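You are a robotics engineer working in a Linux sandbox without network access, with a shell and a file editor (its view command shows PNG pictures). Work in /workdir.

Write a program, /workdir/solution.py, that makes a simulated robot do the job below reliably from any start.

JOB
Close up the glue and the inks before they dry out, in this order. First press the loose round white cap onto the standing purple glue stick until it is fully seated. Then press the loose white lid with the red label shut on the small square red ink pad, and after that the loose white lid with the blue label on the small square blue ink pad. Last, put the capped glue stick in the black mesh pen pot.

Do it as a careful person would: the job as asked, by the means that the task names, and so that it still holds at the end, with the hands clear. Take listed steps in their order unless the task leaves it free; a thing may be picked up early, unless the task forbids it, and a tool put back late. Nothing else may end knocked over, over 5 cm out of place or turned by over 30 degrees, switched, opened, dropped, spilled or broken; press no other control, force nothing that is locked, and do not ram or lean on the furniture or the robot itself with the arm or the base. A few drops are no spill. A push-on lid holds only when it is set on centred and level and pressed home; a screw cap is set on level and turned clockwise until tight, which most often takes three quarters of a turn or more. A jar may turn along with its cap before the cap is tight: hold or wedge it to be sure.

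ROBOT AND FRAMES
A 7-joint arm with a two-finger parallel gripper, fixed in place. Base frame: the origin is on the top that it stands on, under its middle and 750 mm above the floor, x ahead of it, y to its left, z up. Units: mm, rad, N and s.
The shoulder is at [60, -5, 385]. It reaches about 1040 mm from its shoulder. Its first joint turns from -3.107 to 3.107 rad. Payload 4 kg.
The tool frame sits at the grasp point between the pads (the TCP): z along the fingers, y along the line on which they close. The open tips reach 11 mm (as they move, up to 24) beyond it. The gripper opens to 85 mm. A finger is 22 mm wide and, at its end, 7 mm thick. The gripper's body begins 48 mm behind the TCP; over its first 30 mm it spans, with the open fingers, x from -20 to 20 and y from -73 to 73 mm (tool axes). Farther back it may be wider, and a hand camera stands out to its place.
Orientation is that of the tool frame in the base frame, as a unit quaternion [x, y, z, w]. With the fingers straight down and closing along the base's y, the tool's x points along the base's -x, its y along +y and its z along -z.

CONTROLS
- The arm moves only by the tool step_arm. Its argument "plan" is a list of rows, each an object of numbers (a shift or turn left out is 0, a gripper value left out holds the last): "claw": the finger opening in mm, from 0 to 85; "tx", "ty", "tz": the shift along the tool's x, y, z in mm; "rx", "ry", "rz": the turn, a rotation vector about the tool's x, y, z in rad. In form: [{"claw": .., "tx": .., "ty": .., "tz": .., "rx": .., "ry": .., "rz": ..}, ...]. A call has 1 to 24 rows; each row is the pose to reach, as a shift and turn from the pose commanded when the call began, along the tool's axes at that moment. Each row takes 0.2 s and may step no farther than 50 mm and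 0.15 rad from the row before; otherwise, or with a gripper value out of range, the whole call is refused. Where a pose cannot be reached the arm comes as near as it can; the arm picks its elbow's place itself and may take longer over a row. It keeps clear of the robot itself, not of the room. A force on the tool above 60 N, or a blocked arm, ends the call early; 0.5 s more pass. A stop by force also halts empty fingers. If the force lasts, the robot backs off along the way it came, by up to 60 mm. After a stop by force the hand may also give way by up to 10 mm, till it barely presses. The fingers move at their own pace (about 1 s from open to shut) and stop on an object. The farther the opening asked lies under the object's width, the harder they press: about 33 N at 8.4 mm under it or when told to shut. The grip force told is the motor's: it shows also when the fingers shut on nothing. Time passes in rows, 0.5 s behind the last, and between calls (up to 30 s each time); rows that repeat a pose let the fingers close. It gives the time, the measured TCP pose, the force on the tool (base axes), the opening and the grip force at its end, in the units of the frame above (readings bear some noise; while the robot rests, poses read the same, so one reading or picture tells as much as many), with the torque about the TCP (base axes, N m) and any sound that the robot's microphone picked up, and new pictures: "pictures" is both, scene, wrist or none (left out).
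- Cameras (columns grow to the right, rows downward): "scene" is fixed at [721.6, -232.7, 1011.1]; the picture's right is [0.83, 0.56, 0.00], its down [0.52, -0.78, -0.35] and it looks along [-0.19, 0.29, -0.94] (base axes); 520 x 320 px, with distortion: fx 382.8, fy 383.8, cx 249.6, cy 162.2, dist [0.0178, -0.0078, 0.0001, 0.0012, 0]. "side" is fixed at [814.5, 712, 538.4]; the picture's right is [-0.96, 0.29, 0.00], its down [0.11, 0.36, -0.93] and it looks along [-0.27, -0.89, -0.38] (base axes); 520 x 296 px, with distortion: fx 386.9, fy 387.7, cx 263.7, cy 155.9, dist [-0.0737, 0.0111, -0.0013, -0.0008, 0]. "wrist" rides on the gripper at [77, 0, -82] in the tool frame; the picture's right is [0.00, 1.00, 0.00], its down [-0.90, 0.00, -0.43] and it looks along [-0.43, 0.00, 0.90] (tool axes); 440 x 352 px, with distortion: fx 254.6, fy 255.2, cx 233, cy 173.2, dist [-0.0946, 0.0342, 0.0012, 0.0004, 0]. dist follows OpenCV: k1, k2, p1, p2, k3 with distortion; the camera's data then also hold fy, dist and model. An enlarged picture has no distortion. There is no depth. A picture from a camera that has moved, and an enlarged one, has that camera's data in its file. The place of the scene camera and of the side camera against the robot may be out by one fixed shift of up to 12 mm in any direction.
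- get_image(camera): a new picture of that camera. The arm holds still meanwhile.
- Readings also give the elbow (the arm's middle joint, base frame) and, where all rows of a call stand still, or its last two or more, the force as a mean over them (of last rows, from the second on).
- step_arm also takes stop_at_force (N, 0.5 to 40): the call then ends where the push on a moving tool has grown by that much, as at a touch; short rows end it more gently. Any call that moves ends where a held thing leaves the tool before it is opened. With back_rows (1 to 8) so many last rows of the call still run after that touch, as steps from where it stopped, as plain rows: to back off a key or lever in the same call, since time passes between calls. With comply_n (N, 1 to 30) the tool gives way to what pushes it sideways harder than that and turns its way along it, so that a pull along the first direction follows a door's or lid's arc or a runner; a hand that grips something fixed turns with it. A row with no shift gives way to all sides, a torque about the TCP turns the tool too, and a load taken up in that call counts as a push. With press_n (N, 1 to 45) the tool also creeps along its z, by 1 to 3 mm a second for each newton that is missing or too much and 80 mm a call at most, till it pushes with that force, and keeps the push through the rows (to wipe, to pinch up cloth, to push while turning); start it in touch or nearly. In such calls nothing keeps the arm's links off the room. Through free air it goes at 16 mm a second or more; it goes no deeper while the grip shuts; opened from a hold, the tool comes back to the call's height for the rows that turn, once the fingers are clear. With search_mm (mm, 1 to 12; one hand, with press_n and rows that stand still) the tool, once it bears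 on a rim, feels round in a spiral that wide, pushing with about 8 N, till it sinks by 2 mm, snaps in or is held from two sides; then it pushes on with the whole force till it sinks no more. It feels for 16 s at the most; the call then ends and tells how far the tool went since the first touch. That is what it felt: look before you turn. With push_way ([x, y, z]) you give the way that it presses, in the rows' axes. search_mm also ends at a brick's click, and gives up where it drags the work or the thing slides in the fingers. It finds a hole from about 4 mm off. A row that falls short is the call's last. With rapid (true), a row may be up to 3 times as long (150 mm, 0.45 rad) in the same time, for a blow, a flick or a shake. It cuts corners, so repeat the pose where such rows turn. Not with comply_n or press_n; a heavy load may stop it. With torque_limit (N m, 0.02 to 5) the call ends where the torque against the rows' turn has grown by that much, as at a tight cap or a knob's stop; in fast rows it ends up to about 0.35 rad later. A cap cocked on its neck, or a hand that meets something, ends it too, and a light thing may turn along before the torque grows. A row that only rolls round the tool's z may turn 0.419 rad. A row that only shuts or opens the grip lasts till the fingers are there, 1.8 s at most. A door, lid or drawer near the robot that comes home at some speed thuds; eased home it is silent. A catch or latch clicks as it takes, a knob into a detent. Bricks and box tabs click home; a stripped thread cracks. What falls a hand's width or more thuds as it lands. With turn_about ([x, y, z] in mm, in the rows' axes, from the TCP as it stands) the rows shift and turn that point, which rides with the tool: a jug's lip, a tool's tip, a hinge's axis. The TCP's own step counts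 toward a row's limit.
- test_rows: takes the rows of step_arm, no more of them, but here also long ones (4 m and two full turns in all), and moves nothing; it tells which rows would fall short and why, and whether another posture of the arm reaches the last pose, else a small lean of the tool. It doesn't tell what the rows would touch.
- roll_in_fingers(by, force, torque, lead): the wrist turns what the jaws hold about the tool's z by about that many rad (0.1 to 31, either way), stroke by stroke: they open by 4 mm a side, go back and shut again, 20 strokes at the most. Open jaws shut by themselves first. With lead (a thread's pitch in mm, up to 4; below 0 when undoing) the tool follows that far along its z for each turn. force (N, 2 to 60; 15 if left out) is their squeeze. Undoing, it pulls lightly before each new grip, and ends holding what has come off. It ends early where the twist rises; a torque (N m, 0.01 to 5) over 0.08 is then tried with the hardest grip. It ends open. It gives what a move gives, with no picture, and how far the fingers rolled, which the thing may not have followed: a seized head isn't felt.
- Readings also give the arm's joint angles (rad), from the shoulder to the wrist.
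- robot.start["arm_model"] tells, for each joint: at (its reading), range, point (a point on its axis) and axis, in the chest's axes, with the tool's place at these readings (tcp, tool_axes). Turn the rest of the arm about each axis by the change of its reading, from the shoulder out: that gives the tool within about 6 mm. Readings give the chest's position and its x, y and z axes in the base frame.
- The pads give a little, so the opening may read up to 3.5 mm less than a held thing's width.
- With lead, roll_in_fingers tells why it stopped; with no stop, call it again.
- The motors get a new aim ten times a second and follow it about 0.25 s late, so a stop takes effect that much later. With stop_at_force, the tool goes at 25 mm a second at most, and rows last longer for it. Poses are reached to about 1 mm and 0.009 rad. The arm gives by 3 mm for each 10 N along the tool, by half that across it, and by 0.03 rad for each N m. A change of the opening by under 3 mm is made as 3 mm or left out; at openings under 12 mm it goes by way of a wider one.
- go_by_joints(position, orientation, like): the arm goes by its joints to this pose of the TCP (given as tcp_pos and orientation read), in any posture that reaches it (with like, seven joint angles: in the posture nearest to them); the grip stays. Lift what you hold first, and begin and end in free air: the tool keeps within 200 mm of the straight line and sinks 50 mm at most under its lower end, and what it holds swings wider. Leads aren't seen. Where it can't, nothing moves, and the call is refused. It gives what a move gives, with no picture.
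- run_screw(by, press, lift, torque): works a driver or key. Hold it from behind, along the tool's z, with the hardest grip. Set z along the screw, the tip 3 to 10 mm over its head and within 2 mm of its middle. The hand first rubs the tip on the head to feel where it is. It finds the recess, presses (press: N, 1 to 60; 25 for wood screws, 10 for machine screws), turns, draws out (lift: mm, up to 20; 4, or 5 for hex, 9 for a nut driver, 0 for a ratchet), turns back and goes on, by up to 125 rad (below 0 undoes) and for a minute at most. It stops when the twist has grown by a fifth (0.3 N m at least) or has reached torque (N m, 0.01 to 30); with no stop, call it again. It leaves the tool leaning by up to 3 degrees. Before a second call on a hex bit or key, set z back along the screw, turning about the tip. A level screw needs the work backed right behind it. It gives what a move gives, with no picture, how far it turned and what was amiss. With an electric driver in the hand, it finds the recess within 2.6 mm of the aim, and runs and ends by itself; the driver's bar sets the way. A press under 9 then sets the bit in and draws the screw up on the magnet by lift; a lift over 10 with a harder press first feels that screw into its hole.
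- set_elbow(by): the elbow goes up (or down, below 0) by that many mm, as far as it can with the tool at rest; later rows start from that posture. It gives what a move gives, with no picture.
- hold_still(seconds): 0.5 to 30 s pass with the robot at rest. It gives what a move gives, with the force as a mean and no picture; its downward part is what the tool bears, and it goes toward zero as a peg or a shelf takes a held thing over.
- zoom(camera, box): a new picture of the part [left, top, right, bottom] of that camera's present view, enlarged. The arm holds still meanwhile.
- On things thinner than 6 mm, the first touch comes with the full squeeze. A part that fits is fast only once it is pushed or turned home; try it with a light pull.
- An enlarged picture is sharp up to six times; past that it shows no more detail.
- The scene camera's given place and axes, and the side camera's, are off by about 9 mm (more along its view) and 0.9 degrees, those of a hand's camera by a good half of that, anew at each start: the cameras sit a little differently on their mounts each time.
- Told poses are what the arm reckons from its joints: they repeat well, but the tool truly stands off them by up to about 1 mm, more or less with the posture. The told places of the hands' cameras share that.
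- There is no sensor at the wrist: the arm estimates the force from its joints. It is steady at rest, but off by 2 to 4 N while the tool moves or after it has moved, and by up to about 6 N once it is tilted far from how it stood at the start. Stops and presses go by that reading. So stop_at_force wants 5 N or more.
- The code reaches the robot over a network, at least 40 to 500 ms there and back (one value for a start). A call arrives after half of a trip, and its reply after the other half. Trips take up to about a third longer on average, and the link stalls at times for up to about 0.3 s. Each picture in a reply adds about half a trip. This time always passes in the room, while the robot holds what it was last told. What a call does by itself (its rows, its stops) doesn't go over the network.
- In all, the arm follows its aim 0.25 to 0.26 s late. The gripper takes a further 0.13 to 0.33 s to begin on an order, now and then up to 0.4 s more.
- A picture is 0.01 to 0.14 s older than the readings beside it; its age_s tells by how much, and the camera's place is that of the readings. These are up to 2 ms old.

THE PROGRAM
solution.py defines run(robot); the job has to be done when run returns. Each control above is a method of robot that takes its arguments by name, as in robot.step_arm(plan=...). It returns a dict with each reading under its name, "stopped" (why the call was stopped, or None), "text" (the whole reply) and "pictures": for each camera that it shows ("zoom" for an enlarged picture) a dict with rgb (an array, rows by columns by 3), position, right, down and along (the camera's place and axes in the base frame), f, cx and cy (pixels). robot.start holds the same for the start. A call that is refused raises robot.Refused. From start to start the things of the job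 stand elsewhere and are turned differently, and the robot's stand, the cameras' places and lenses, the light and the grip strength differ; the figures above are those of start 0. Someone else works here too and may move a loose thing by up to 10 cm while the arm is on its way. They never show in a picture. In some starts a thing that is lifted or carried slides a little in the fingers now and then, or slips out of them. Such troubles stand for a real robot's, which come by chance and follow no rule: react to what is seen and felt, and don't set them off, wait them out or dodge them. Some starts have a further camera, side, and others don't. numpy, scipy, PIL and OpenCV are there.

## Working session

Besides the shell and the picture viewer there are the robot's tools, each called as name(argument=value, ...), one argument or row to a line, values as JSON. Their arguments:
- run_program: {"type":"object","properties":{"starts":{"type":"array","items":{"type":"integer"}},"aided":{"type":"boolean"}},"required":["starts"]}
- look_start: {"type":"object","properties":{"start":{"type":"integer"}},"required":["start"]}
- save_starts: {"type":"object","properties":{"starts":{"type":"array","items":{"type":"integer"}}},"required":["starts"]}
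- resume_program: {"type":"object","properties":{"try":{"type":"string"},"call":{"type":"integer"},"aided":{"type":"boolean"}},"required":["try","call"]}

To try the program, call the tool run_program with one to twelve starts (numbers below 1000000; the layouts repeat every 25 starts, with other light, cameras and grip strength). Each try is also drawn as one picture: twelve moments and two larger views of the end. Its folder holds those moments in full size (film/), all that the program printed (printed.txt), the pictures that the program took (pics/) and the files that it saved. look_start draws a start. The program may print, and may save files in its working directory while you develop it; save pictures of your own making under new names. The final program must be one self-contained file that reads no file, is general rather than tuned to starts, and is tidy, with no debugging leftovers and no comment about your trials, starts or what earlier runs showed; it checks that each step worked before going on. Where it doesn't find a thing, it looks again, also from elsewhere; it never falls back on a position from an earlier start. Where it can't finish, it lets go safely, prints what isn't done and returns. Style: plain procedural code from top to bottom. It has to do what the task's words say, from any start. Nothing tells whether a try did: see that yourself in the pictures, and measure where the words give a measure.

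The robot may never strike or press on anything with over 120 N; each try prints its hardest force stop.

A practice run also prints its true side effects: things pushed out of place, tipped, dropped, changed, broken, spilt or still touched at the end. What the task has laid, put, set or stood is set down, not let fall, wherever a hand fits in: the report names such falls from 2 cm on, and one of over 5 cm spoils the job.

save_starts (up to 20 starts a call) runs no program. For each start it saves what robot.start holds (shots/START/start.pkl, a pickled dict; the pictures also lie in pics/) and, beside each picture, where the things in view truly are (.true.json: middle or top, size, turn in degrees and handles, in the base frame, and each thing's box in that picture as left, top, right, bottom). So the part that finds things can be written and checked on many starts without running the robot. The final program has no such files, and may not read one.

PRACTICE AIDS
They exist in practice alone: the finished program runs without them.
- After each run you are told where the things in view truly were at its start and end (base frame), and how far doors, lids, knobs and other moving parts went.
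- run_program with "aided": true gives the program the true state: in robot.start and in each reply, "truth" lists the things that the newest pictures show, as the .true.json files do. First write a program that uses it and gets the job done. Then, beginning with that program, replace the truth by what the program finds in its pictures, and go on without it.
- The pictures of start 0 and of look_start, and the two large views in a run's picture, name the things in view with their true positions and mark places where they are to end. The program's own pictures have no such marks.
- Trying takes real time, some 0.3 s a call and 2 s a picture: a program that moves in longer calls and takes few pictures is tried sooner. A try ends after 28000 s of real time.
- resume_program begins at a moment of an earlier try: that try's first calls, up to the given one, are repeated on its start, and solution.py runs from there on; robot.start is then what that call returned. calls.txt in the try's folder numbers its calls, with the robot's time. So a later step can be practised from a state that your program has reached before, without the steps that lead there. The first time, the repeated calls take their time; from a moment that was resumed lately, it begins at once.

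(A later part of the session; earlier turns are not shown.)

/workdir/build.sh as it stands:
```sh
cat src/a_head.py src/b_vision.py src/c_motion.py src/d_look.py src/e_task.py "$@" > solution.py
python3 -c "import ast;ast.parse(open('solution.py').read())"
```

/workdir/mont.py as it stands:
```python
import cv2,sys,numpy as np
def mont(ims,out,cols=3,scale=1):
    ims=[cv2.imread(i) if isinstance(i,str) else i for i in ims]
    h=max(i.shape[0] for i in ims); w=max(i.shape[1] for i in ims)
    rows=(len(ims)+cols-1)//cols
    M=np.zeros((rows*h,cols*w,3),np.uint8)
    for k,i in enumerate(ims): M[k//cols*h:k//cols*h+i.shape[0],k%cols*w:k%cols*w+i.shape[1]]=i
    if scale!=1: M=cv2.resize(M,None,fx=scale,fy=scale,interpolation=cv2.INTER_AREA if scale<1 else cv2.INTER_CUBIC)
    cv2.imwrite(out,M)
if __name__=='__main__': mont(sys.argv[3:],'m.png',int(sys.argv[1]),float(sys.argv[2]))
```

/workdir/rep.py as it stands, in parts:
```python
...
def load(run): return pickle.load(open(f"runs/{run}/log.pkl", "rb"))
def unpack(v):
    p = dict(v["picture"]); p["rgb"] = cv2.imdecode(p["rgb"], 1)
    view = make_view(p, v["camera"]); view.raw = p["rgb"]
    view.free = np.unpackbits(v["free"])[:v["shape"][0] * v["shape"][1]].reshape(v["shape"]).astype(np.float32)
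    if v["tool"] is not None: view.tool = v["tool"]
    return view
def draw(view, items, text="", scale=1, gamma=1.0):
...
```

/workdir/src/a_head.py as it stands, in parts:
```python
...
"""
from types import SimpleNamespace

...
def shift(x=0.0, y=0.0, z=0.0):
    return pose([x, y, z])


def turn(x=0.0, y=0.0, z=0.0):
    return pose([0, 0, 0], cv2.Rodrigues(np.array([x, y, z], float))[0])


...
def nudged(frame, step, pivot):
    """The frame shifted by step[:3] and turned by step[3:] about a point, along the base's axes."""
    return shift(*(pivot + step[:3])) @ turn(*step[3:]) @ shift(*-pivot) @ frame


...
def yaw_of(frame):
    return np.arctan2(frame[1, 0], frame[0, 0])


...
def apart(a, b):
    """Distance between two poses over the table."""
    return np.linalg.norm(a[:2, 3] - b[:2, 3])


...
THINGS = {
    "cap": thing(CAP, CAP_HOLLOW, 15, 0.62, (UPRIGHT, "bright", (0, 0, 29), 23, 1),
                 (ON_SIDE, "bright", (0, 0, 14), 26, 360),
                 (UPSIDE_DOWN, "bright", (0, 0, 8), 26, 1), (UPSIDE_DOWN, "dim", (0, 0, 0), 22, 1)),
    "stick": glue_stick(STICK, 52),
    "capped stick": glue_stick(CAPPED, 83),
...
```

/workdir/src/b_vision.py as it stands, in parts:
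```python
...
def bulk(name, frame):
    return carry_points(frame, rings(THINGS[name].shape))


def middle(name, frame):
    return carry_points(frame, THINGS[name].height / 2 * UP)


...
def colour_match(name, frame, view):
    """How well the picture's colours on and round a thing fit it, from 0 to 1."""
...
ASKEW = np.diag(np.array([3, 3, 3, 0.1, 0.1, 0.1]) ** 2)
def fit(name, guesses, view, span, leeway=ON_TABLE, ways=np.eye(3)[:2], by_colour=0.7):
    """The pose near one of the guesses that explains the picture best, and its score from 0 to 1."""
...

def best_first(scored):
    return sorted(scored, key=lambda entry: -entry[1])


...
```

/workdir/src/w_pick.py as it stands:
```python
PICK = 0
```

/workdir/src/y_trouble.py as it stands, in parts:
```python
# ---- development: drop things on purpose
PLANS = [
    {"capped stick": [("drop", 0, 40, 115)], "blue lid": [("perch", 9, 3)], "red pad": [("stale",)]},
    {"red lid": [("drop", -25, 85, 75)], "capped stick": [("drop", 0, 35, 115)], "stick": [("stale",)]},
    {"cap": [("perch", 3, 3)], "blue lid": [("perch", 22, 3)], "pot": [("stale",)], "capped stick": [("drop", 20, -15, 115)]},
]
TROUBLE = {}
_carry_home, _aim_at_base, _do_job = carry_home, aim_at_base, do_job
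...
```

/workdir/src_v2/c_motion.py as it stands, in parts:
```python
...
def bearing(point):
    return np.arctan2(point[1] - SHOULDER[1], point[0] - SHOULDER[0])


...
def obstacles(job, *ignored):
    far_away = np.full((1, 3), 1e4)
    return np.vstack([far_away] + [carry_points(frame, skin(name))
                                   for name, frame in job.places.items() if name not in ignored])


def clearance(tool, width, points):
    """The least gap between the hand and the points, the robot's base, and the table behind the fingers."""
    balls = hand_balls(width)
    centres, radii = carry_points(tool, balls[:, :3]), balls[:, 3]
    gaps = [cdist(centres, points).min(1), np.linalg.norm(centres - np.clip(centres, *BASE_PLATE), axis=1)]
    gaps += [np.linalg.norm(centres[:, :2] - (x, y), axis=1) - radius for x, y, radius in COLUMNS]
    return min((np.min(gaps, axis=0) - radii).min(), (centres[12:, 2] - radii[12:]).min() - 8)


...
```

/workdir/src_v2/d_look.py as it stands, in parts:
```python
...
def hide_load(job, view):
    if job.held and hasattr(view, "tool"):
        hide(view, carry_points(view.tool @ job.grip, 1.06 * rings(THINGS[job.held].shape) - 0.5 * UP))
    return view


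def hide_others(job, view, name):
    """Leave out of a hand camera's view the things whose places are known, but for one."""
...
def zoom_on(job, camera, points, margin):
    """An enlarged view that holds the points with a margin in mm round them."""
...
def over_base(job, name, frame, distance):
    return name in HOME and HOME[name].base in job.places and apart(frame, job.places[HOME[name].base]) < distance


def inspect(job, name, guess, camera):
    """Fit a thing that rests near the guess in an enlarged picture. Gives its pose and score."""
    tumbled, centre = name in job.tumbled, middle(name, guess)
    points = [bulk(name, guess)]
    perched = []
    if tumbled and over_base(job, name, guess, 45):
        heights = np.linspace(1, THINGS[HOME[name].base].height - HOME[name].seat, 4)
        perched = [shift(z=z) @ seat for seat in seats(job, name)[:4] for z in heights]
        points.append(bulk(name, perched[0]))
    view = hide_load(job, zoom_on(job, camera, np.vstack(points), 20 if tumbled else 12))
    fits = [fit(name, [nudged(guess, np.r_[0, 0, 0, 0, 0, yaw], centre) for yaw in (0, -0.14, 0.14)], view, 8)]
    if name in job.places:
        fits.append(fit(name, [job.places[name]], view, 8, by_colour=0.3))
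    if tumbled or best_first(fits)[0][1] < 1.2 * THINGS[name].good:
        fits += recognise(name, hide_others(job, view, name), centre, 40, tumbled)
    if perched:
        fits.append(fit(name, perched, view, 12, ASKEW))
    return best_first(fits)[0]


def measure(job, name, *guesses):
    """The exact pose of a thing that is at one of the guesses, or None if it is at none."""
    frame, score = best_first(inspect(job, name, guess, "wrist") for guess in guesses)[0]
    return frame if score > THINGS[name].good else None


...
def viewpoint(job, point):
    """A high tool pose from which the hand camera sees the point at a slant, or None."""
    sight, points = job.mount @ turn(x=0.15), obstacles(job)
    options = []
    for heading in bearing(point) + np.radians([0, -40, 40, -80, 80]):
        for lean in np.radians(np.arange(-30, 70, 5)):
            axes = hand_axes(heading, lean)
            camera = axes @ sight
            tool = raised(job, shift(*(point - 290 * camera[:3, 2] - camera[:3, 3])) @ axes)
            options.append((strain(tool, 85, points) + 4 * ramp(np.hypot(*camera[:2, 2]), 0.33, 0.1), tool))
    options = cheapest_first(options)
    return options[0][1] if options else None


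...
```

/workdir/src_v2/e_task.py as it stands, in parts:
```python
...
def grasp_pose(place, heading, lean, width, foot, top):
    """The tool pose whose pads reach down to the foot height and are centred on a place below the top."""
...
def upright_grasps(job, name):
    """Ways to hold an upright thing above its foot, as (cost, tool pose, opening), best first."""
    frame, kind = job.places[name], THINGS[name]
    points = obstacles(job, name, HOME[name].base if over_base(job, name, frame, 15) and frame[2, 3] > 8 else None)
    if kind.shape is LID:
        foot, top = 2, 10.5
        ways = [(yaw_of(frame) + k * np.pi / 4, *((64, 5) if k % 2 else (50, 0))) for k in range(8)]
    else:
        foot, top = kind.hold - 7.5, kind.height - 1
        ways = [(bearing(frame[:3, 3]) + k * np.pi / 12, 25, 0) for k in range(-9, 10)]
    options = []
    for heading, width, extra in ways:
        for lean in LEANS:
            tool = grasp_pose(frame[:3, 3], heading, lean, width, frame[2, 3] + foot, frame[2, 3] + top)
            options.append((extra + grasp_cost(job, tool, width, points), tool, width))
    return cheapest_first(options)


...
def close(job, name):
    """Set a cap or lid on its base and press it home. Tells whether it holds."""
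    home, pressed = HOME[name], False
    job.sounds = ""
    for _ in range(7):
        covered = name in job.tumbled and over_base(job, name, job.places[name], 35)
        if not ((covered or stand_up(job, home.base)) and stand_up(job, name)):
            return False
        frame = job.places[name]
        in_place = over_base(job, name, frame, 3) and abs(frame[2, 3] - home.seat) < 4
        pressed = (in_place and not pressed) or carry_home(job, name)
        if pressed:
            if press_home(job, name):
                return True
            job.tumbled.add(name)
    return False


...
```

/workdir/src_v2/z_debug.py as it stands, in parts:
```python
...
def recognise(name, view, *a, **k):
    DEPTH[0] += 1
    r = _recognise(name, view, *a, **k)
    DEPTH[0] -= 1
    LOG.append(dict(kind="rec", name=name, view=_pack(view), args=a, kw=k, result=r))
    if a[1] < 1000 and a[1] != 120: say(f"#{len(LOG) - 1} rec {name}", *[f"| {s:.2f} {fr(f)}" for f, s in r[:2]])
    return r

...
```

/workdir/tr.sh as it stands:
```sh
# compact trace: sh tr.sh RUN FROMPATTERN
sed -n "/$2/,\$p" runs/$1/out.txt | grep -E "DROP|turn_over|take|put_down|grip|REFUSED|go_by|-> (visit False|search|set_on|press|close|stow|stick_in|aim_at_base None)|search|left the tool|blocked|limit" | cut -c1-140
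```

View /workdir/m.png

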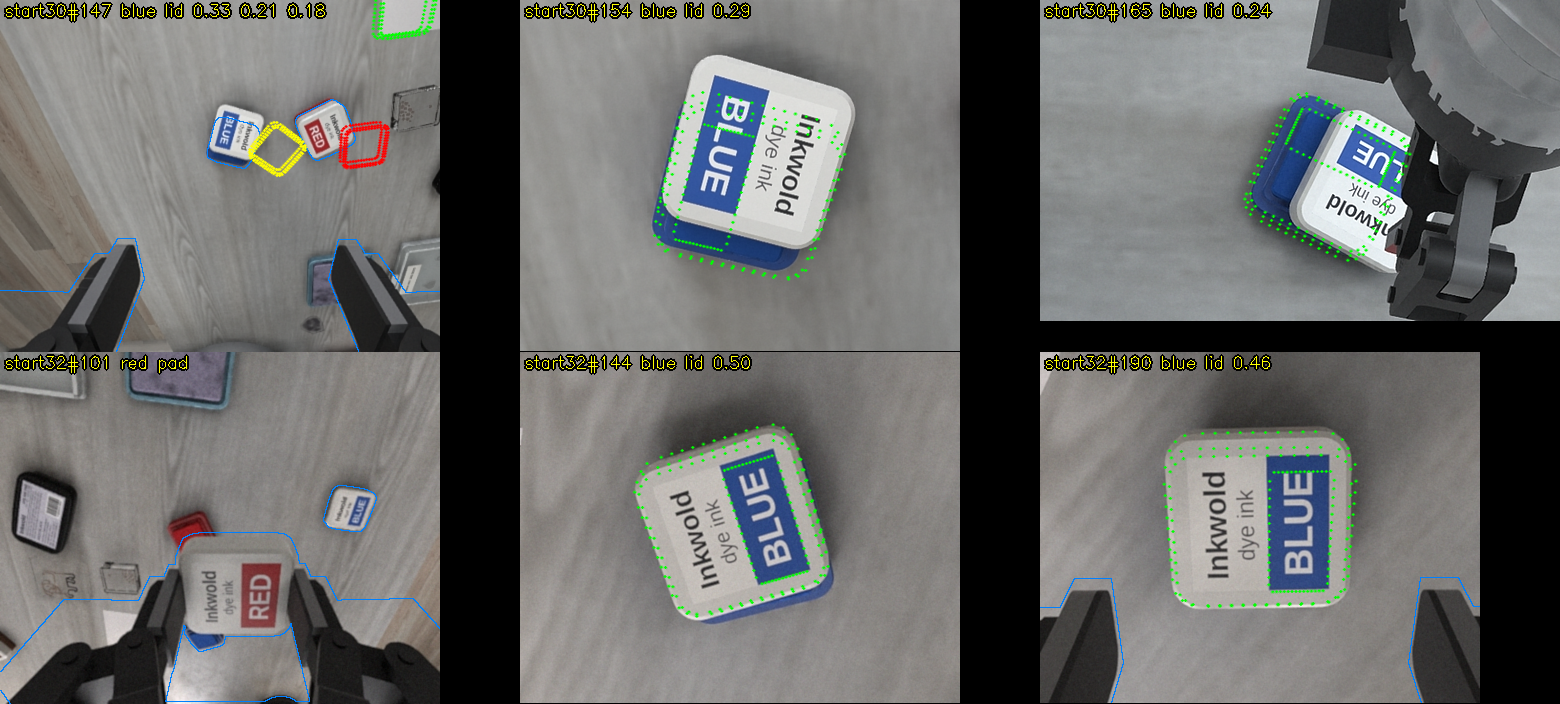

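```bash
cd /workdir && python3 - <<'E'
p='src/b_vision.py'; s=open(p).read()
s=s.replace('''def best_first(scored):''','''def fit_askew(name, frame, view):
    """Fit a thing that may lean on another, by ever finer tilts and turns of the best pose so far."""
    for size in (0.25, 0.14, 0.07):
        guesses = [nudged(frame, np.r_[0, 0, 0, tilt], middle(name, frame)) for tilt in product((0, -size, size), repeat=3)]
        frame, score = fit(name, guesses, view, 70 * size, ASKEW, by_colour=0.5)
    return frame, score


def best_first(scored):''')
open(p,'w').write(s)
p='src/a_head.py'; s=open(p).read()
s=s.replace("from types import","from itertools import product\nfrom types import")
open(p,'w').write(s)
E
python3 - <<'E'
import sys, time; sys.argv=['x']
from rep import *
ims=[]
for run,k,xy,yaw in [('023_start30',154,(577.4,-82.2),156),('023_start30',165,(577.4,-82.2),156),('023_start32',144,(167.8,-433.9),-59),('023_start32',190,(167.8,-433.9),-59)]:
    e=load(run)[k]; v=unpack(e['view'])
    for z in (6,17):
        t=time.time(); f,s=fit_askew('blue lid',shift(*xy,z)@turn(z=np.radians(yaw)),v)
        print(run,k,z,'%.2f c%.2f'%(s,colour_match('blue lid',f,v)),f[:3,3],np.degrees(f[:2,2]),'%.1fs'%(time.time()-t))
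        ims.append(draw(v,[('blue lid',f)],'%.2f'%s))
mont(ims,'m.png',4,.8)
E
```

```text
023_start30 154 6 0.79 c0.77 [583.85 -84.86  14.77] [13.22 -6.75] 1.2s
023_start30 154 17 0.77 c0.74 [583.84 -84.86  14.77] [13.26 -6.72] 1.2s
023_start30 165 6 0.37 c0.40 [587.11 -81.87   7.39] [-23.89   7.96] 1.1s
023_start30 165 17 0.36 c0.41 [585.63 -83.29  14.2 ] [-12.64  10.13] 1.1s
023_start32 144 6 0.82 c0.87 [ 169.11 -435.58   15.24] [  7.45 -11.12] 1.2s
023_start32 144 17 0.82 c0.87 [ 169.12 -435.6    15.26] [  7.41 -11.08] 1.2s
023_start32 190 6 0.90 c0.90 [ 169.15 -435.21   14.98] [  7.34 -11.06] 1.2s
023_start32 190 17 0.90 c0.90 [ 169.18 -435.21   15.03] [  7.27 -11.11] 1.2s
```

View /workdir/m.png

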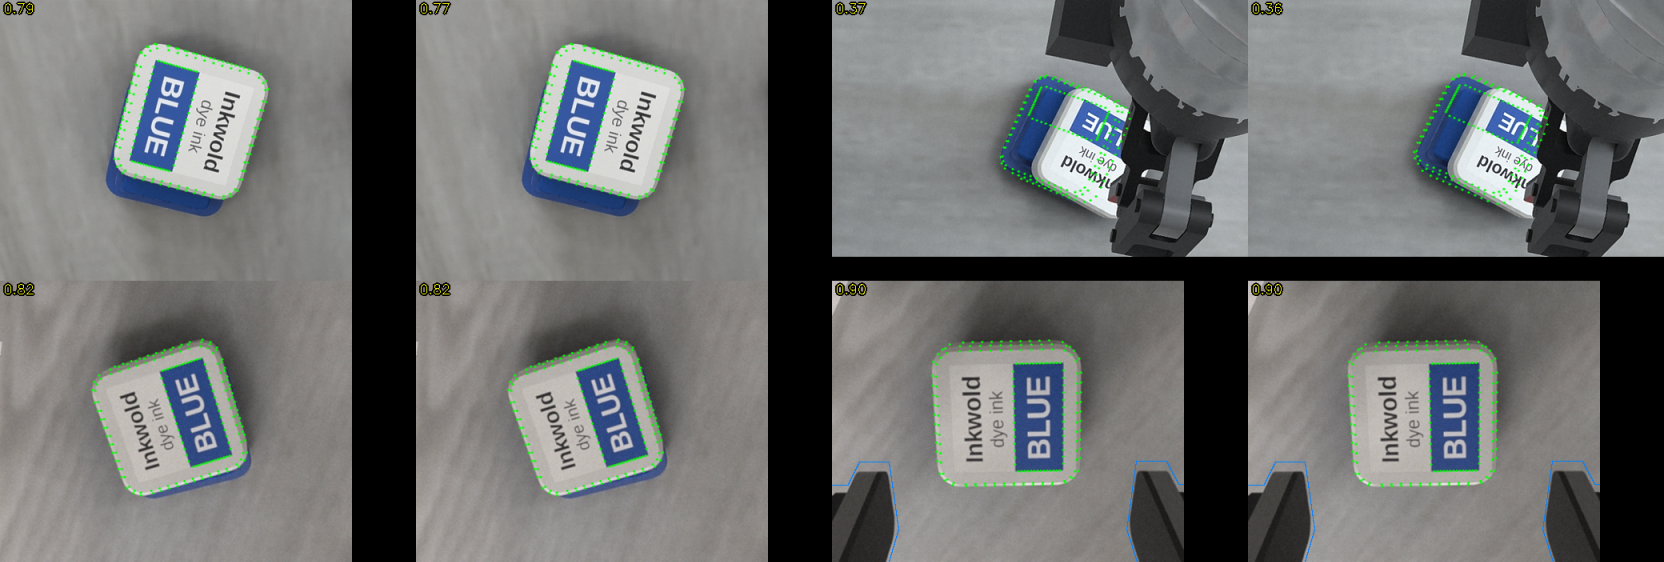

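```bash
cd /workdir && python3 - <<'E'
p='src/d_look.py'; s=open(p).read()
a=s.index('def inspect('); b=s.index('def measure(')
s=s[:a]+'''def perches(job, name, guess):
    """Level poses in which a thing that got loose near the guess would be on top of one of its neighbours."""
    if name not in job.tumbled or name not in job.places or apart(guess, job.places[name]) > 30:
        return []
    frame = job.places[name]
    return [shift(*frame[:2, 3], bulk(other, place)[:, 2].max() - 8) @ turn(z=yaw_of(frame))
            for other, place in job.places.items()
            if other != name and apart(frame, place) < (THINGS[name].width + THINGS[other].width) / 2 + 10]


def inspect(job, name, guess, camera):
    """Fit a thing that rests near the guess in an enlarged picture. Gives its pose and score."""
    tumbled, centre, perched = name in job.tumbled, middle(name, guess), perches(job, name, guess)
    points = np.vstack([bulk(name, frame) for frame in [guess] + perched])
    view = hide_load(job, zoom_on(job, camera, points, 20 if tumbled else 12))
    fits = [fit(name, [nudged(guess, np.r_[0, 0, 0, 0, 0, yaw], centre) for yaw in (0, -0.14, 0.14)], view, 8)]
    if name in job.places:
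        fits.append(fit(name, [job.places[name]], view, 8, by_colour=0.3))
    if tumbled or best_first(fits)[0][1] < 1.2 * THINGS[name].good:
        fits += recognise(name, hide_others(job, view, name), centre, 40, tumbled)
    if best_first(fits)[0][1] < 1.35 * THINGS[name].good:
        fits += [fit_askew(name, frame, view) for frame in perched]
    return best_first(fits)[0]


'''+s[b:]
s=s.replace("sight, points = job.mount @ turn(x=0.15), obstacles(job)","sight, points = job.mount @ turn(x=0.3 if job.held else 0.15), obstacles(job)")
open(p,'w').write(s)
p='src/e_task.py'; s=open(p).read()
s=s.replace('''        ways = [(yaw_of(frame) + k * np.pi / 4, *((64, 5) if k % 2 else (50, 0))) for k in range(8)]''','''        ways = [(k * np.pi / 4, *((64, 5) if k % 2 else (50, 0))) for k in range(8)]''')
s=s.replace('''        ways = [(bearing(frame[:3, 3]) + k * np.pi / 12, 25, 0) for k in range(-9, 10)]''','''        ways = [(bearing(frame[:3, 3]) - yaw_of(frame) + k * np.pi / 12, 25, 0) for k in range(-9, 10)]''')
s=s.replace('''            tool = grasp_pose(frame[:3, 3], heading, lean, width, frame[2, 3] + foot, frame[2, 3] + top)
''','''            tool = frame @ grasp_pose((0, 0), heading, lean, width, foot, top)
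''')
s=s.replace('''in_place = over_base(job, name, frame, 3) and abs(frame[2, 3] - home.seat) < 4''','''in_place = over_base(job, name, frame, 3) and abs(frame[2, 3] - home.seat) < 4 and frame[2, 2] > 0.995''')
open(p,'w').write(s)
p='src/c_motion.py'; s=open(p).read()
s=s.replace('''    """The least gap between the hand and the points, the robot's base, and the table behind the fingers."""''','''    """The least gap between the hand and the points, the robot's base and the table, which only the fingers may skim."""''')
s=s.replace('''    return min((np.min(gaps, axis=0) - radii).min(), (centres[12:, 2] - radii[12:]).min() - 8)''','''    heights = centres[:, 2] - radii
    return min((np.min(gaps, axis=0) - radii).min(), heights[12:].min() - 8) if heights.min() > -0.5 else 0''')
open(p,'w').write(s)
p='src/y_trouble.py'; s=open(p).read()
a=s.index('PLANS = ['); b=s.index('TROUBLE = {}')
s=s[:a]+'''PLANS = [
    {"cap": [("perch", 3, 3)], "red lid": [("perch", 22, 3)], "blue lid": [("perch", -36, 10)], "capped stick": [("drop", 20, -15, 115)]},
    {"red lid": [("drop", -25, 85, 75)], "capped stick": [("drop", 0, 35, 115)], "stick": [("stale",)], "blue lid": [("perch", 9, 3)], "pot": [("stale",)]},
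]
'''+s[b:]
open(p,'w').write(s)
E
sh build.sh src/z_debug.py src/y_trouble.py src/w_pick.py
```

```text
(no output)
```

run_program(
  starts=[30,34],
)

```text
start 30: the program ran to its end; ended at 455 s after 327 calls; force stops 0; side effects: none; picture: runs/024_start30/film.png
truly, at the start (base frame, mm): purple glue stick middle [864.0, 92.0, 44.0], turned 4.0 degrees; red ink pad middle [571.0, -182.0, 10.0], turned -70.0 degrees; blue ink pad middle [568.0, -79.0, 10.0], turned -114.0 degrees; pen pot middle [820.0, 20.0, 49.0], turned -1.0 degrees; blue ink pad lid middle [440.0, -10.0, 6.0], turned 180.0 degrees
truly, at the end (base frame, mm): purple glue stick middle [822.0, 21.0, 48.0], turned -144.0 degrees; red ink pad middle [572.0, -182.0, 10.0], turned -70.0 degrees; blue ink pad middle [569.0, -79.0, 10.0], turned -114.0 degrees; pen pot middle [820.0, 20.0, 49.0], turned -1.0 degrees; purple glue stick cap middle [822.0, 21.0, 87.0], turned 6.0 degrees; blue ink pad lid middle [569.0, -79.0, 18.0], turned 156.0 degrees; red ink pad lid middle [572.0, -182.0, 18.0], turned -70.0 degrees; white card scrap middle [710.0, -283.0, 0.0], its own corners [[765.0, -242.0, 0.0], [657.0, -241.0, 0.0], [656.0, -325.0, 0.0], [764.0, -326.0, 0.0]], 100% lying open; small acrylic block middle [580.0, -286.0, 12.0], turned -175.0 degrees
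truly, parts that move: stamp case lid turns from 0 (shut) to 178 (open) degrees: -0 at the start, -0 to -0 on the way, -0 at the end; stamping platform lid turns from 0 (shut) to 180 (open) degrees: -0.3 at the start, -0.3 to -0.3 on the way, -0.3 at the end; mister pump head slides from 0 (shut) to 5 (open) mm: -0 at the start, -0 to -0 on the way, -0 at the end
The job is done.

start 34: the program ran to its end; ended at 440 s after 307 calls; force stops 0; side effects: none; picture: runs/024_start34/film.png
truly, at the start (base frame, mm): purple glue stick middle [480.0, -66.0, 44.0], turned -19.0 degrees; red ink pad middle [370.0, -31.0, 10.0], turned -159.0 degrees; blue ink pad middle [316.0, 58.0, 10.0], turned 104.0 degrees; pen pot middle [212.0, 177.0, 49.0], turned 1.0 degrees; small acrylic block middle [470.0, 286.0, 12.0], turned 5.0 degrees; dog stamp middle [451.0, 372.0, 19.0], turned 0.0 degrees; purple glue stick cap middle [390.0, 100.0, 15.0], turned 0.0 degrees; large acrylic block middle [453.0, 373.0, 9.0], turned -180.0 degrees; white card scrap middle [339.0, 283.0, 0.0], its own corners [[285.0, 241.0, 0.0], [393.0, 241.0, 0.0], [394.0, 325.0, 0.0], [286.0, 325.0, 0.0]], 100% lying open; black ink pad middle [553.0, 380.0, 11.0], turned -19.0 degrees; red ink pad lid middle [620.0, 150.0, 6.0], turned 0.0 degrees; black ink pad lid middle [553.0, 380.0, 6.0], turned -19.0 degrees; blue ink pad lid middle [610.0, 10.0, 6.0], turned 0.0 degrees; stamp scrubbing pad middle [760.0, 220.0, 7.0], turned 0.0 degrees; paw stamp middle [475.0, 533.0, 19.0], turned 0.0 degrees; bone stamp middle [723.0, 390.0, 6.0], turned 0.0 degrees
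truly, at the end (base frame, mm): purple glue stick middle [211.0, 178.0, 48.0], turned 15.0 degrees; red ink pad middle [371.0, -30.0, 10.0], turned -159.0 degrees; blue ink pad middle [316.0, 58.0, 10.0], turned 104.0 degrees; pen pot middle [212.0, 177.0, 49.0], turned 1.0 degrees; purple glue stick cap middle [211.0, 178.0, 87.0], turned 4.0 degrees; blue ink pad lid middle [316.0, 58.0, 18.0], turned -76.0 degrees; white card scrap middle [339.0, 283.0, 0.0], its own corners [[285.0, 241.0, 0.0], [393.0, 241.0, 0.0], [394.0, 325.0, 0.0], [286.0, 325.0, 0.0]], 100% lying open; small acrylic block middle [470.0, 286.0, 12.0], turned 5.0 degrees; red ink pad lid middle [371.0, -30.0, 18.0], turned -69.0 degrees; dog stamp middle [451.0, 372.0, 19.0], turned 0.0 degrees; large acrylic block middle [453.0, 373.0, 9.0], turned -180.0 degrees; brown ink pad lid middle [288.0, 522.0, 18.0], turned 33.0 degrees; stamping platform lid middle [-90.0, 245.0, 14.0], turned to -0.3 degrees (shut 0.0, open 180.0); woof word stamp middle [-85.0, 265.0, 10.0], turned 180.0 degrees; brown ink pad middle [288.0, 522.0, 10.0], turned 33.0 degrees; stamping platform middle [-90.0, 249.0, 9.0], turned 0.0 degrees
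truly, parts that move: stamping platform lid turns from 0 (shut) to 180 (open) degrees: -0.3 at the start, -0.3 to -0.3 on the way, -0.3 at the end; stamp case lid turns from 0 (shut) to 178 (open) degrees: -0 at the start, -0 to -0 on the way, -0 at the end
The job is done.
```

```bash
cd /workdir; sh tr.sh 024_start30 DROP | grep -v "grip True" | head -70; echo ======; sh tr.sh 024_start34 DROP | grep -v "grip True" | head -70; tail -3 runs/024_start3[04]/printed.txt | cut -c1-200
```

```text
    DROP cap [864.7  91.3 124.4] up-0.94 yaw19 swing[ 4. 19.] twist-13
   -> set_on_base False
  take cap [875.7  94.1 107.5] up-0.90 yaw4 swing[-5. 25.] twist3 w25
   -> take True 25.2
   -> set_on_base True
   -> press_home True
 -> close True
  take red lid [ 431.4 -149.2   23.4] up-1.00 yaw-0 swing[0. 0.] twist-22 w50
   -> take True 50.0
    DROP red lid [ 592.8 -174.9   47. ] up-1.00 yaw20 swing[-1. -0.] twist-38
   -> set_on_base False
  take red lid [ 604.8 -167.3   32.3] up-0.91 yaw-67 swing[-16. -19.] twist50 w50
   -> take True 50.0
   -> set_on_base True
   -> press_home True
 -> close True
  take blue lid [441.2  -9.   23.4] up-1.00 yaw-0 swing[0. 0.] twist-1 w50
   -> take True 50.0
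    DROP blue lid [536.  -64.   54.7] up-1.00 yaw-25 swing[-0. -0.] twist17
   -> set_on_base False
  take blue lid [537.6 -65.6  35. ] up-1.00 yaw-25 swing[0. 0.] twist17 w50
   -> take True 50.0
   -> set_on_base True
   -> press_home True
 -> close True
  take capped stick [862.9  92.3 100.6] up-0.94 yaw7 swing[ 0. 20.] twist0 w25
   -> take True 25.2
  DROP capped stick [ 430.4 -149.6  114.6] up-0.97 yaw-22 swing[ -0. -15.] twist0
   -> stick_in_pot False
  turn_over capped stick
    take capped stick [ 405.1 -114.8   28.5] up-1.00 yaw-21 swing[ 0. -0.] twist3 w24.96
     -> take False 38.8
   -> turn_over True
  turn_over capped stick
    take capped stick [ 502.7 -152.6   27.2] up-0.91 yaw-21 swing[  1. -25.] twist2 w24.96
     -> take True 24.8
    put_down [ 499.7 -114.4    0. ] up1.00 yaw39 swing[-40.  51.] twist37
   -> turn_over True
  take capped stick [ 498.8 -113.1  100.8] up-0.98 yaw-14 swing[ 0. 10.] twist-0 w25
   -> take True 25.2
   -> set_on_base True
   -> stick_in_pot True
 -> stow_stick True
======
    DROP cap [481.9 -66.8 121.3] up-1.00 yaw-14 swing[-0.  0.] twist5
   -> set_on_base False
  take cap [494.8 -69.2 110.1] up-0.98 yaw-9 swing[  1. -10.] twist0 w25
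   -> take True 24.9
      grip False [0. 0. 0.] [0. 0. 0.] 24.9
     -> aim_at_base None
   -> set_on_base True
   -> press_home True
 -> close True
  take red lid [619.8 150.4  23.5] up-1.00 yaw-0 swing[ 0. -0.] twist15 w50
   -> take True 50.1
    DROP red lid [390.7 -22.7  47.9] up-1.00 yaw22 swing[-0. -0.] twist-25
   -> set_on_base False
  take red lid [404.4 -20.   35. ] up-1.00 yaw21 swing[-0.  0.] twist-25 w50
   -> take True 50.1
   -> set_on_base True
   -> press_home True
 -> close True
  take blue lid [610.8  10.   24.3] up-1.00 yaw-0 swing[ 0. -5.] twist1 w50
   -> take True 50.1
    DROP blue lid [282.5  49.6  54.9] up-1.00 yaw14 swing[ 0. -5.] twist-2
   -> set_on_base False
  take blue lid [289.1  42.6  30.4] up-0.76 yaw174 swing[ 31. -25.] twist-157 w64
    go_by_joints [-0.578, 0.869, -0.473, 1.958, 0.012, 0.988, 3.054] [311.1  23.7 148.5] up-0.77 yaw174 [311.1  23.8 148.6] up-0.76 yaw174
     -> go_by_joints True
   -> take True 64.7
   -> set_on_base True
    go_by_joints [-1.587, 1.288, -0.654, 2.532, -1.189, 0.11, -2.878] [294.1  20.4 120.7] up-0.58 yaw59 [313.2  57.5 137.1] up-1.00 yaw13
     -> go_by_joints True
   -> press_home True
 -> close True
  take capped stick [475.8 -65.5 100.6] up-0.94 yaw-9 swing[-0. 20.] twist0 w25
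   -> take True 25.2
  DROP capped stick [505.  125.1 114.9] up-0.97 yaw15 swing[  0. -15.] twist0
   -> stick_in_pot False
  turn_over capped stick
    take capped stick [578.7 139.2  27.1] up-0.91 yaw11 swing[  2. -25.] twist4 w24.96
     -> take True 24.9
    put_down [538.2 131.4   0. ] up1.00 yaw71 swing[-37.  53.] twist36
      grip False [0. 0. 0.] [0. 0. 0.] 24.9
   -> turn_over True
  take capped stick [539.7 131.6 100.7] up-0.98 yaw15 swing[ -0. -10.] twist0 w25
   -> take True 24.9
   -> set_on_base True
   -> stick_in_pot True
 -> stow_stick Truetail: option used in invalid context -- 3
```

```bash
cd /workdir && grep -B4 "grip False" runs/024_start34/out.txt | cut -c1-150; grep -B12 "take blue lid .289" runs/024_start34/out.txt | cut -c1-150; grep -B8 -A3 "take False" runs/024_start30/out.txt | cut -c1-150; grep -B14 "take cap .494" runs/024_start34/out.txt | cut -c1-150
```

```text
      #165 fit stick W 0.60 c0.80 [479.6 -65.5   1.1] up1.00 yaw-0
      #166 fit stick W 0.65 c0.80 [479.6 -65.5   1.1] up1.00 yaw-8
      #167 fit cap W 0.50 c0.94 [480.4 -65.5 100.4] up1.00 yaw-23
      #168 fit cap W 0.41 c1.00 [474.4 -63.6 113.3] up0.89 yaw-25
      grip False [0. 0. 0.] [0. 0. 0.] 24.9
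--
     -> take True 24.9
    put_down [538.2 131.4   0. ] up1.00 yaw71 swing[-37.  53.] twist36
      #284 fit capped stick W 0.45 c0.90 [537.4 131.3  15. ] up1.00 yaw71
      #285 fit capped stick W 0.25 c0.23 [508.7 141.3  20.6] up0.93 yaw71
      grip False [0. 0. 0.] [0. 0. 0.] 24.9
    #239 fit blue pad W 0.30 c0.62 [316.1  58.    0.1] up1.00 yaw16
    #240 fit blue pad W 0.59 c0.61 [315.7  58.2   0.4] up1.00 yaw14
   -> visit True
  visit blue lid
    #243 rec blue lid | 0.67 [289.2  47.1   0.1] up1.00 yaw21 | 0.37 [287.5  50.1  12. ] up-1.00 yaw19
    #244 fit blue lid W 0.22 c0.42 [288.6  46.4   0.3] up1.00 yaw22
    #245 fit blue lid W 0.19 c0.37 [287.6  44.4   0. ] up1.00 yaw15
    #246 rec blue lid | 0.39 [288.5  46.2   0.1] up1.00 yaw21
    #247 fit blue lid W 0.38 c0.43 [294.2  48.8  13.2] up0.97 yaw25
    #248 fit blue lid W 0.84 c0.72 [291.7  48.1  11.3] up0.91 yaw24
    #249 fit blue lid W 0.86 c0.78 [291.7  48.1  11.3] up0.91 yaw24
   -> visit True
  take blue lid [289.1  42.6  30.4] up-0.76 yaw174 swing[ 31. -25.] twist-157 w64
    #249 fit capped stick W 0.06 c0.00 [ 411.6 -144.1   -0. ] up1.00 yaw-32
    #250 rec capped stick | 0.38 [ 482.9 -143.4   12.5] up-0.00 yaw-110
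   -> visit True
  turn_over capped stick
    take capped stick [ 405.1 -114.8   28.5] up-1.00 yaw-21 swing[ 0. -0.] twist3 w24.96
      #251 fit capped stick W 0.54 c0.78 [ 490.9 -148.9   12.5] up-0.00 yaw-111
      #252 fit capped stick W 0.60 c0.78 [ 490.9 -148.9   12.5] up-0.00 yaw-111
      #253 rec capped stick | 0.18 [ 425.9 -111.9   12.7] up-0.00 yaw40 | 0.12 [ 450.6 -132.4   -0.1] up1.00 yaw-0
     -> take False 38.8
   -> turn_over True
  visit capped stick
    #255 rec capped stick | 0.86 [ 419.6 -119.7   12.4] up-0.00 yaw69 | 0.38 [ 256.2 -164.9   12.4] up0.00 yaw1
    #146 rec cap | 0.17 [259.9 -52.5  29. ] up-1.00 yaw-0 | 0.16 [287.3 -11.2  29. ] up-1.00 yaw0
    #147 fit cap W 0.27 c1.00 [ 235.3 -137.9   28.9] up-1.00 yaw-8
    #148 fit cap W 0.00 c0.00 [482.8 -67.    0. ] up1.00 yaw-23
    #149 rec cap | 0.24 [ 236.5 -137.4   29. ] up-1.00 yaw0 | 0.19 [ 219.5 -114.6   29. ] up-1.00 yaw0
    #150 fit cap W 0.19 c0.72 [ 589.  -206.2   12.4] up0.00 yaw-20
    #151 fit cap W 0.00 c0.00 [482.8 -67.    0. ] up1.00 yaw-23
    #152 rec cap | 0.19 [ 561.  -191.9   29. ] up-1.00 yaw-0
    #153 fit cap W 0.16 c0.12 [486.7 -66.   -0. ] up1.00 yaw-31
    #154 fit cap W 0.30 c0.11 [486.8 -66.   -0. ] up1.00 yaw-23
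    #155 rec cap | 0.18 [494.4 -32.1  29. ] up-1.00 yaw-0
    #156 fit cap W 0.40 c0.99 [488.4 -64.5  80.2] up0.93 yaw-7
    #157 fit cap W 0.88 c1.00 [480.7 -66.1  81.1] up0.82 yaw-11
    #158 fit cap W 0.88 c1.00 [480.7 -66.1  81. ] up0.82 yaw-11
   -> visit True
  take cap [494.8 -69.2 110.1] up-0.98 yaw-9 swing[  1. -10.] twist0 w25
```

```bash
cd /workdir && python3 rep.py 3 1 024_start34:158,167,284,249 024_start30:248,252; sed -n '/take cap .494/,/set_on_base True/p' runs/024_start34/out.txt | cut -c1-140
```

```text
  take cap [494.8 -69.2 110.1] up-0.98 yaw-9 swing[  1. -10.] twist0 w25
    #159 fit cap W 0.80 c1.00 [481.1 -64.3  81.1] up0.82 yaw-17
    #160 fit cap W 0.79 c1.00 [480.7 -65.7  81. ] up0.82 yaw-12
    #161 rec cap
    #162 fit cap W 0.35 c0.91 [491.7 -64.6  81.6] up0.93 yaw6
    #163 fit cap W 0.58 c0.94 [486.6 -67.4  82.6] up0.89 yaw11
    #164 fit cap W 0.56 c0.92 [486.2 -67.2  82. ] up0.89 yaw11
    step {'stop_at_force': 7} [495.  -68.1 110.2] F [-1.4  0.3  1. ]  
   -> take True 24.9
  set_on_base 
    aim_at_base 
      #165 fit stick W 0.60 c0.80 [479.6 -65.5   1.1] up1.00 yaw-0
      #166 fit stick W 0.65 c0.80 [479.6 -65.5   1.1] up1.00 yaw-8
      #167 fit cap W 0.50 c0.94 [480.4 -65.5 100.4] up1.00 yaw-23
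      #168 fit cap W 0.41 c1.00 [474.4 -63.6 113.3] up0.89 yaw-25
      grip False [0. 0. 0.] [0. 0. 0.] 24.9
     -> aim_at_base None
    visit stick
      #170 rec stick | 0.72 [479.8 -65.5  -0.1] up1.00 yaw0
      #171 fit stick W 0.75 c0.96 [479.6 -65.9   0.2] up1.00 yaw-8
      #172 fit stick W 0.77 c0.96 [479.8 -65.9   0.9] up1.00 yaw-8
     -> visit True
    aim_at_base 
      #173 fit stick W 0.59 c0.80 [479.4 -65.6   1.1] up1.00 yaw0
      #174 fit stick W 0.65 c0.80 [479.4 -65.6   1.1] up1.00 yaw-8
      #175 fit cap W 0.53 c0.91 [478.7 -65.3  94.4] up1.00 yaw-23
      grip True [-0.34 -0.07  0.85] [-0.4 -0.  -0.6] 24.4
     -> aim_at_base [475.4 -62.8 102.4] up-0.91 yaw-15 swing[-6. 24.] twist7
    line_up [-0.47  0.21  0.49]
     -> line_up [-0.07  0.11 -0.31]
    step {'stop_at_force': 7} [476.7 -63.1 102.4] F [-3.4  0.2  0.9]  stopped in row 14: the force on the tool changed by as much as was ask
    let_go 
   -> set_on_base True
```

View /workdir/m.png

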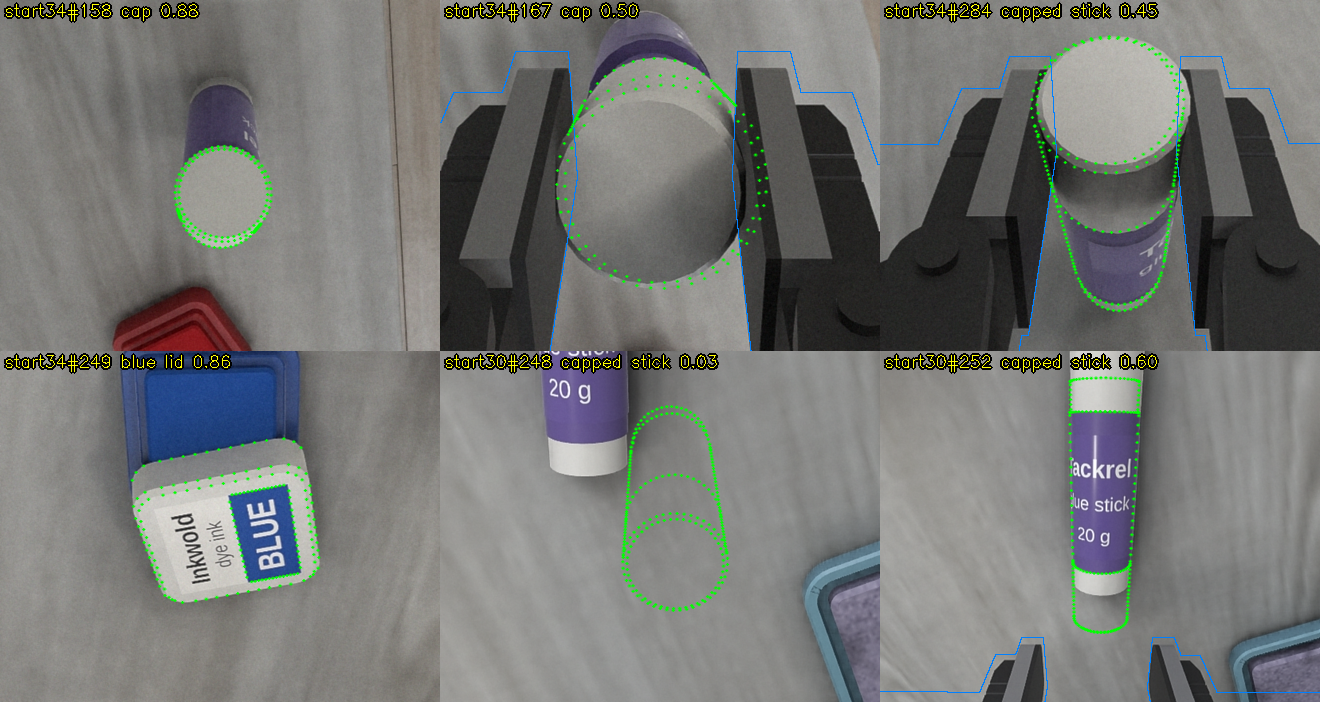

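```bash
cd /workdir && sed -n '/DROP capped/,/take capped/p' runs/024_start30/out.txt | cut -c1-150; python3 rep.py 3 1 024_start30:241,242,255
```

```text
  DROP capped stick [ 430.4 -149.6  114.6] up-0.97 yaw-22 swing[ -0. -15.] twist0
  stick_in_pot 
   -> stick_in_pot False
  visit pot
    #228 rec pot | 0.51 [821.3  20.    0.2] up1.00 yaw0
    #229 fit pot W 0.54 c0.67 [821.1  19.8   1.1] up1.00 yaw-0
    #230 fit pot W 0.70 c0.68 [821.   19.8   1.6] up1.00 yaw0
   -> visit True
  visit capped stick
    #232 rec capped stick | 0.48 [ 482.9 -144.4   12.4] up0.00 yaw-111 | 0.39 [ 255.4 -267.4   12.5] up0.00 yaw-179
    #233 fit capped stick W 0.45 c0.76 [ 482.5 -144.8   12.6] up-0.00 yaw-111
    #234 fit capped stick W 0.09 c0.00 [ 410.9 -142.3   -0. ] up1.00 yaw-32
    #235 rec capped stick | 0.17 [ 417.6 -139.    12.5] up0.00 yaw100 | 0.16 [ 450.9 -136.7   -0.1] up1.00 yaw-0
    #236 fit capped stick W 0.23 c0.16 [ 250.9 -267.8   12.7] up0.00 yaw-180
    #237 fit capped stick W 0.00 c0.00 [ 405.4 -139.8    0. ] up1.00 yaw-32
    #238 rec capped stick | 0.19 [ 252.9 -267.9   12.9] up-0.00 yaw-180 | 0.11 [ 277.7 -186.8   -0.1] up1.00 yaw-0
    #239 fit capped stick W 0.24 c0.19 [ 250.7 -164.9   12.6] up-0.00 yaw0
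    #240 fit capped stick W 0.00 c0.00 [ 405.4 -139.8    0. ] up1.00 yaw-32
    #241 rec capped stick | 0.22 [ 250.8 -161.3   13. ] up0.00 yaw0 | 0.20 [ 253.  -267.8   12.8] up-0.00 yaw-180
    #242 fit capped stick W 0.17 c0.07 [ 362.7 -186.9   12.4] up0.00 yaw-90
    #243 fit capped stick W 0.04 c0.00 [ 405.5 -139.9    0. ] up1.00 yaw-32
    #244 rec capped stick | 0.20 [ 343.5 -165.4   13. ] up0.00 yaw-0 | 0.14 [ 330.8 -187.1   -0.2] up1.00 yaw-0
    #245 fit capped stick W 0.19 c0.12 [ 362.6 -249.7   12.5] up0.00 yaw-90
    #246 fit capped stick W 0.00 c0.00 [ 405.4 -139.8    0. ] up1.00 yaw-32
    #247 rec capped stick | 0.19 [ 343.2 -267.9   12.3] up0.00 yaw-180 | 0.15 [ 271.4 -238.6   -0.1] up1.00 yaw0
    #248 fit capped stick W 0.03 c0.00 [ 411.7 -144.2    0. ] up1.00 yaw-24
    #249 fit capped stick W 0.06 c0.00 [ 411.6 -144.1   -0. ] up1.00 yaw-32
    #250 rec capped stick | 0.38 [ 482.9 -143.4   12.5] up-0.00 yaw-110
   -> visit True
  turn_over capped stick
    take capped stick [ 405.1 -114.8   28.5] up-1.00 yaw-21 swing[ 0. -0.] twist3 w24.96
```

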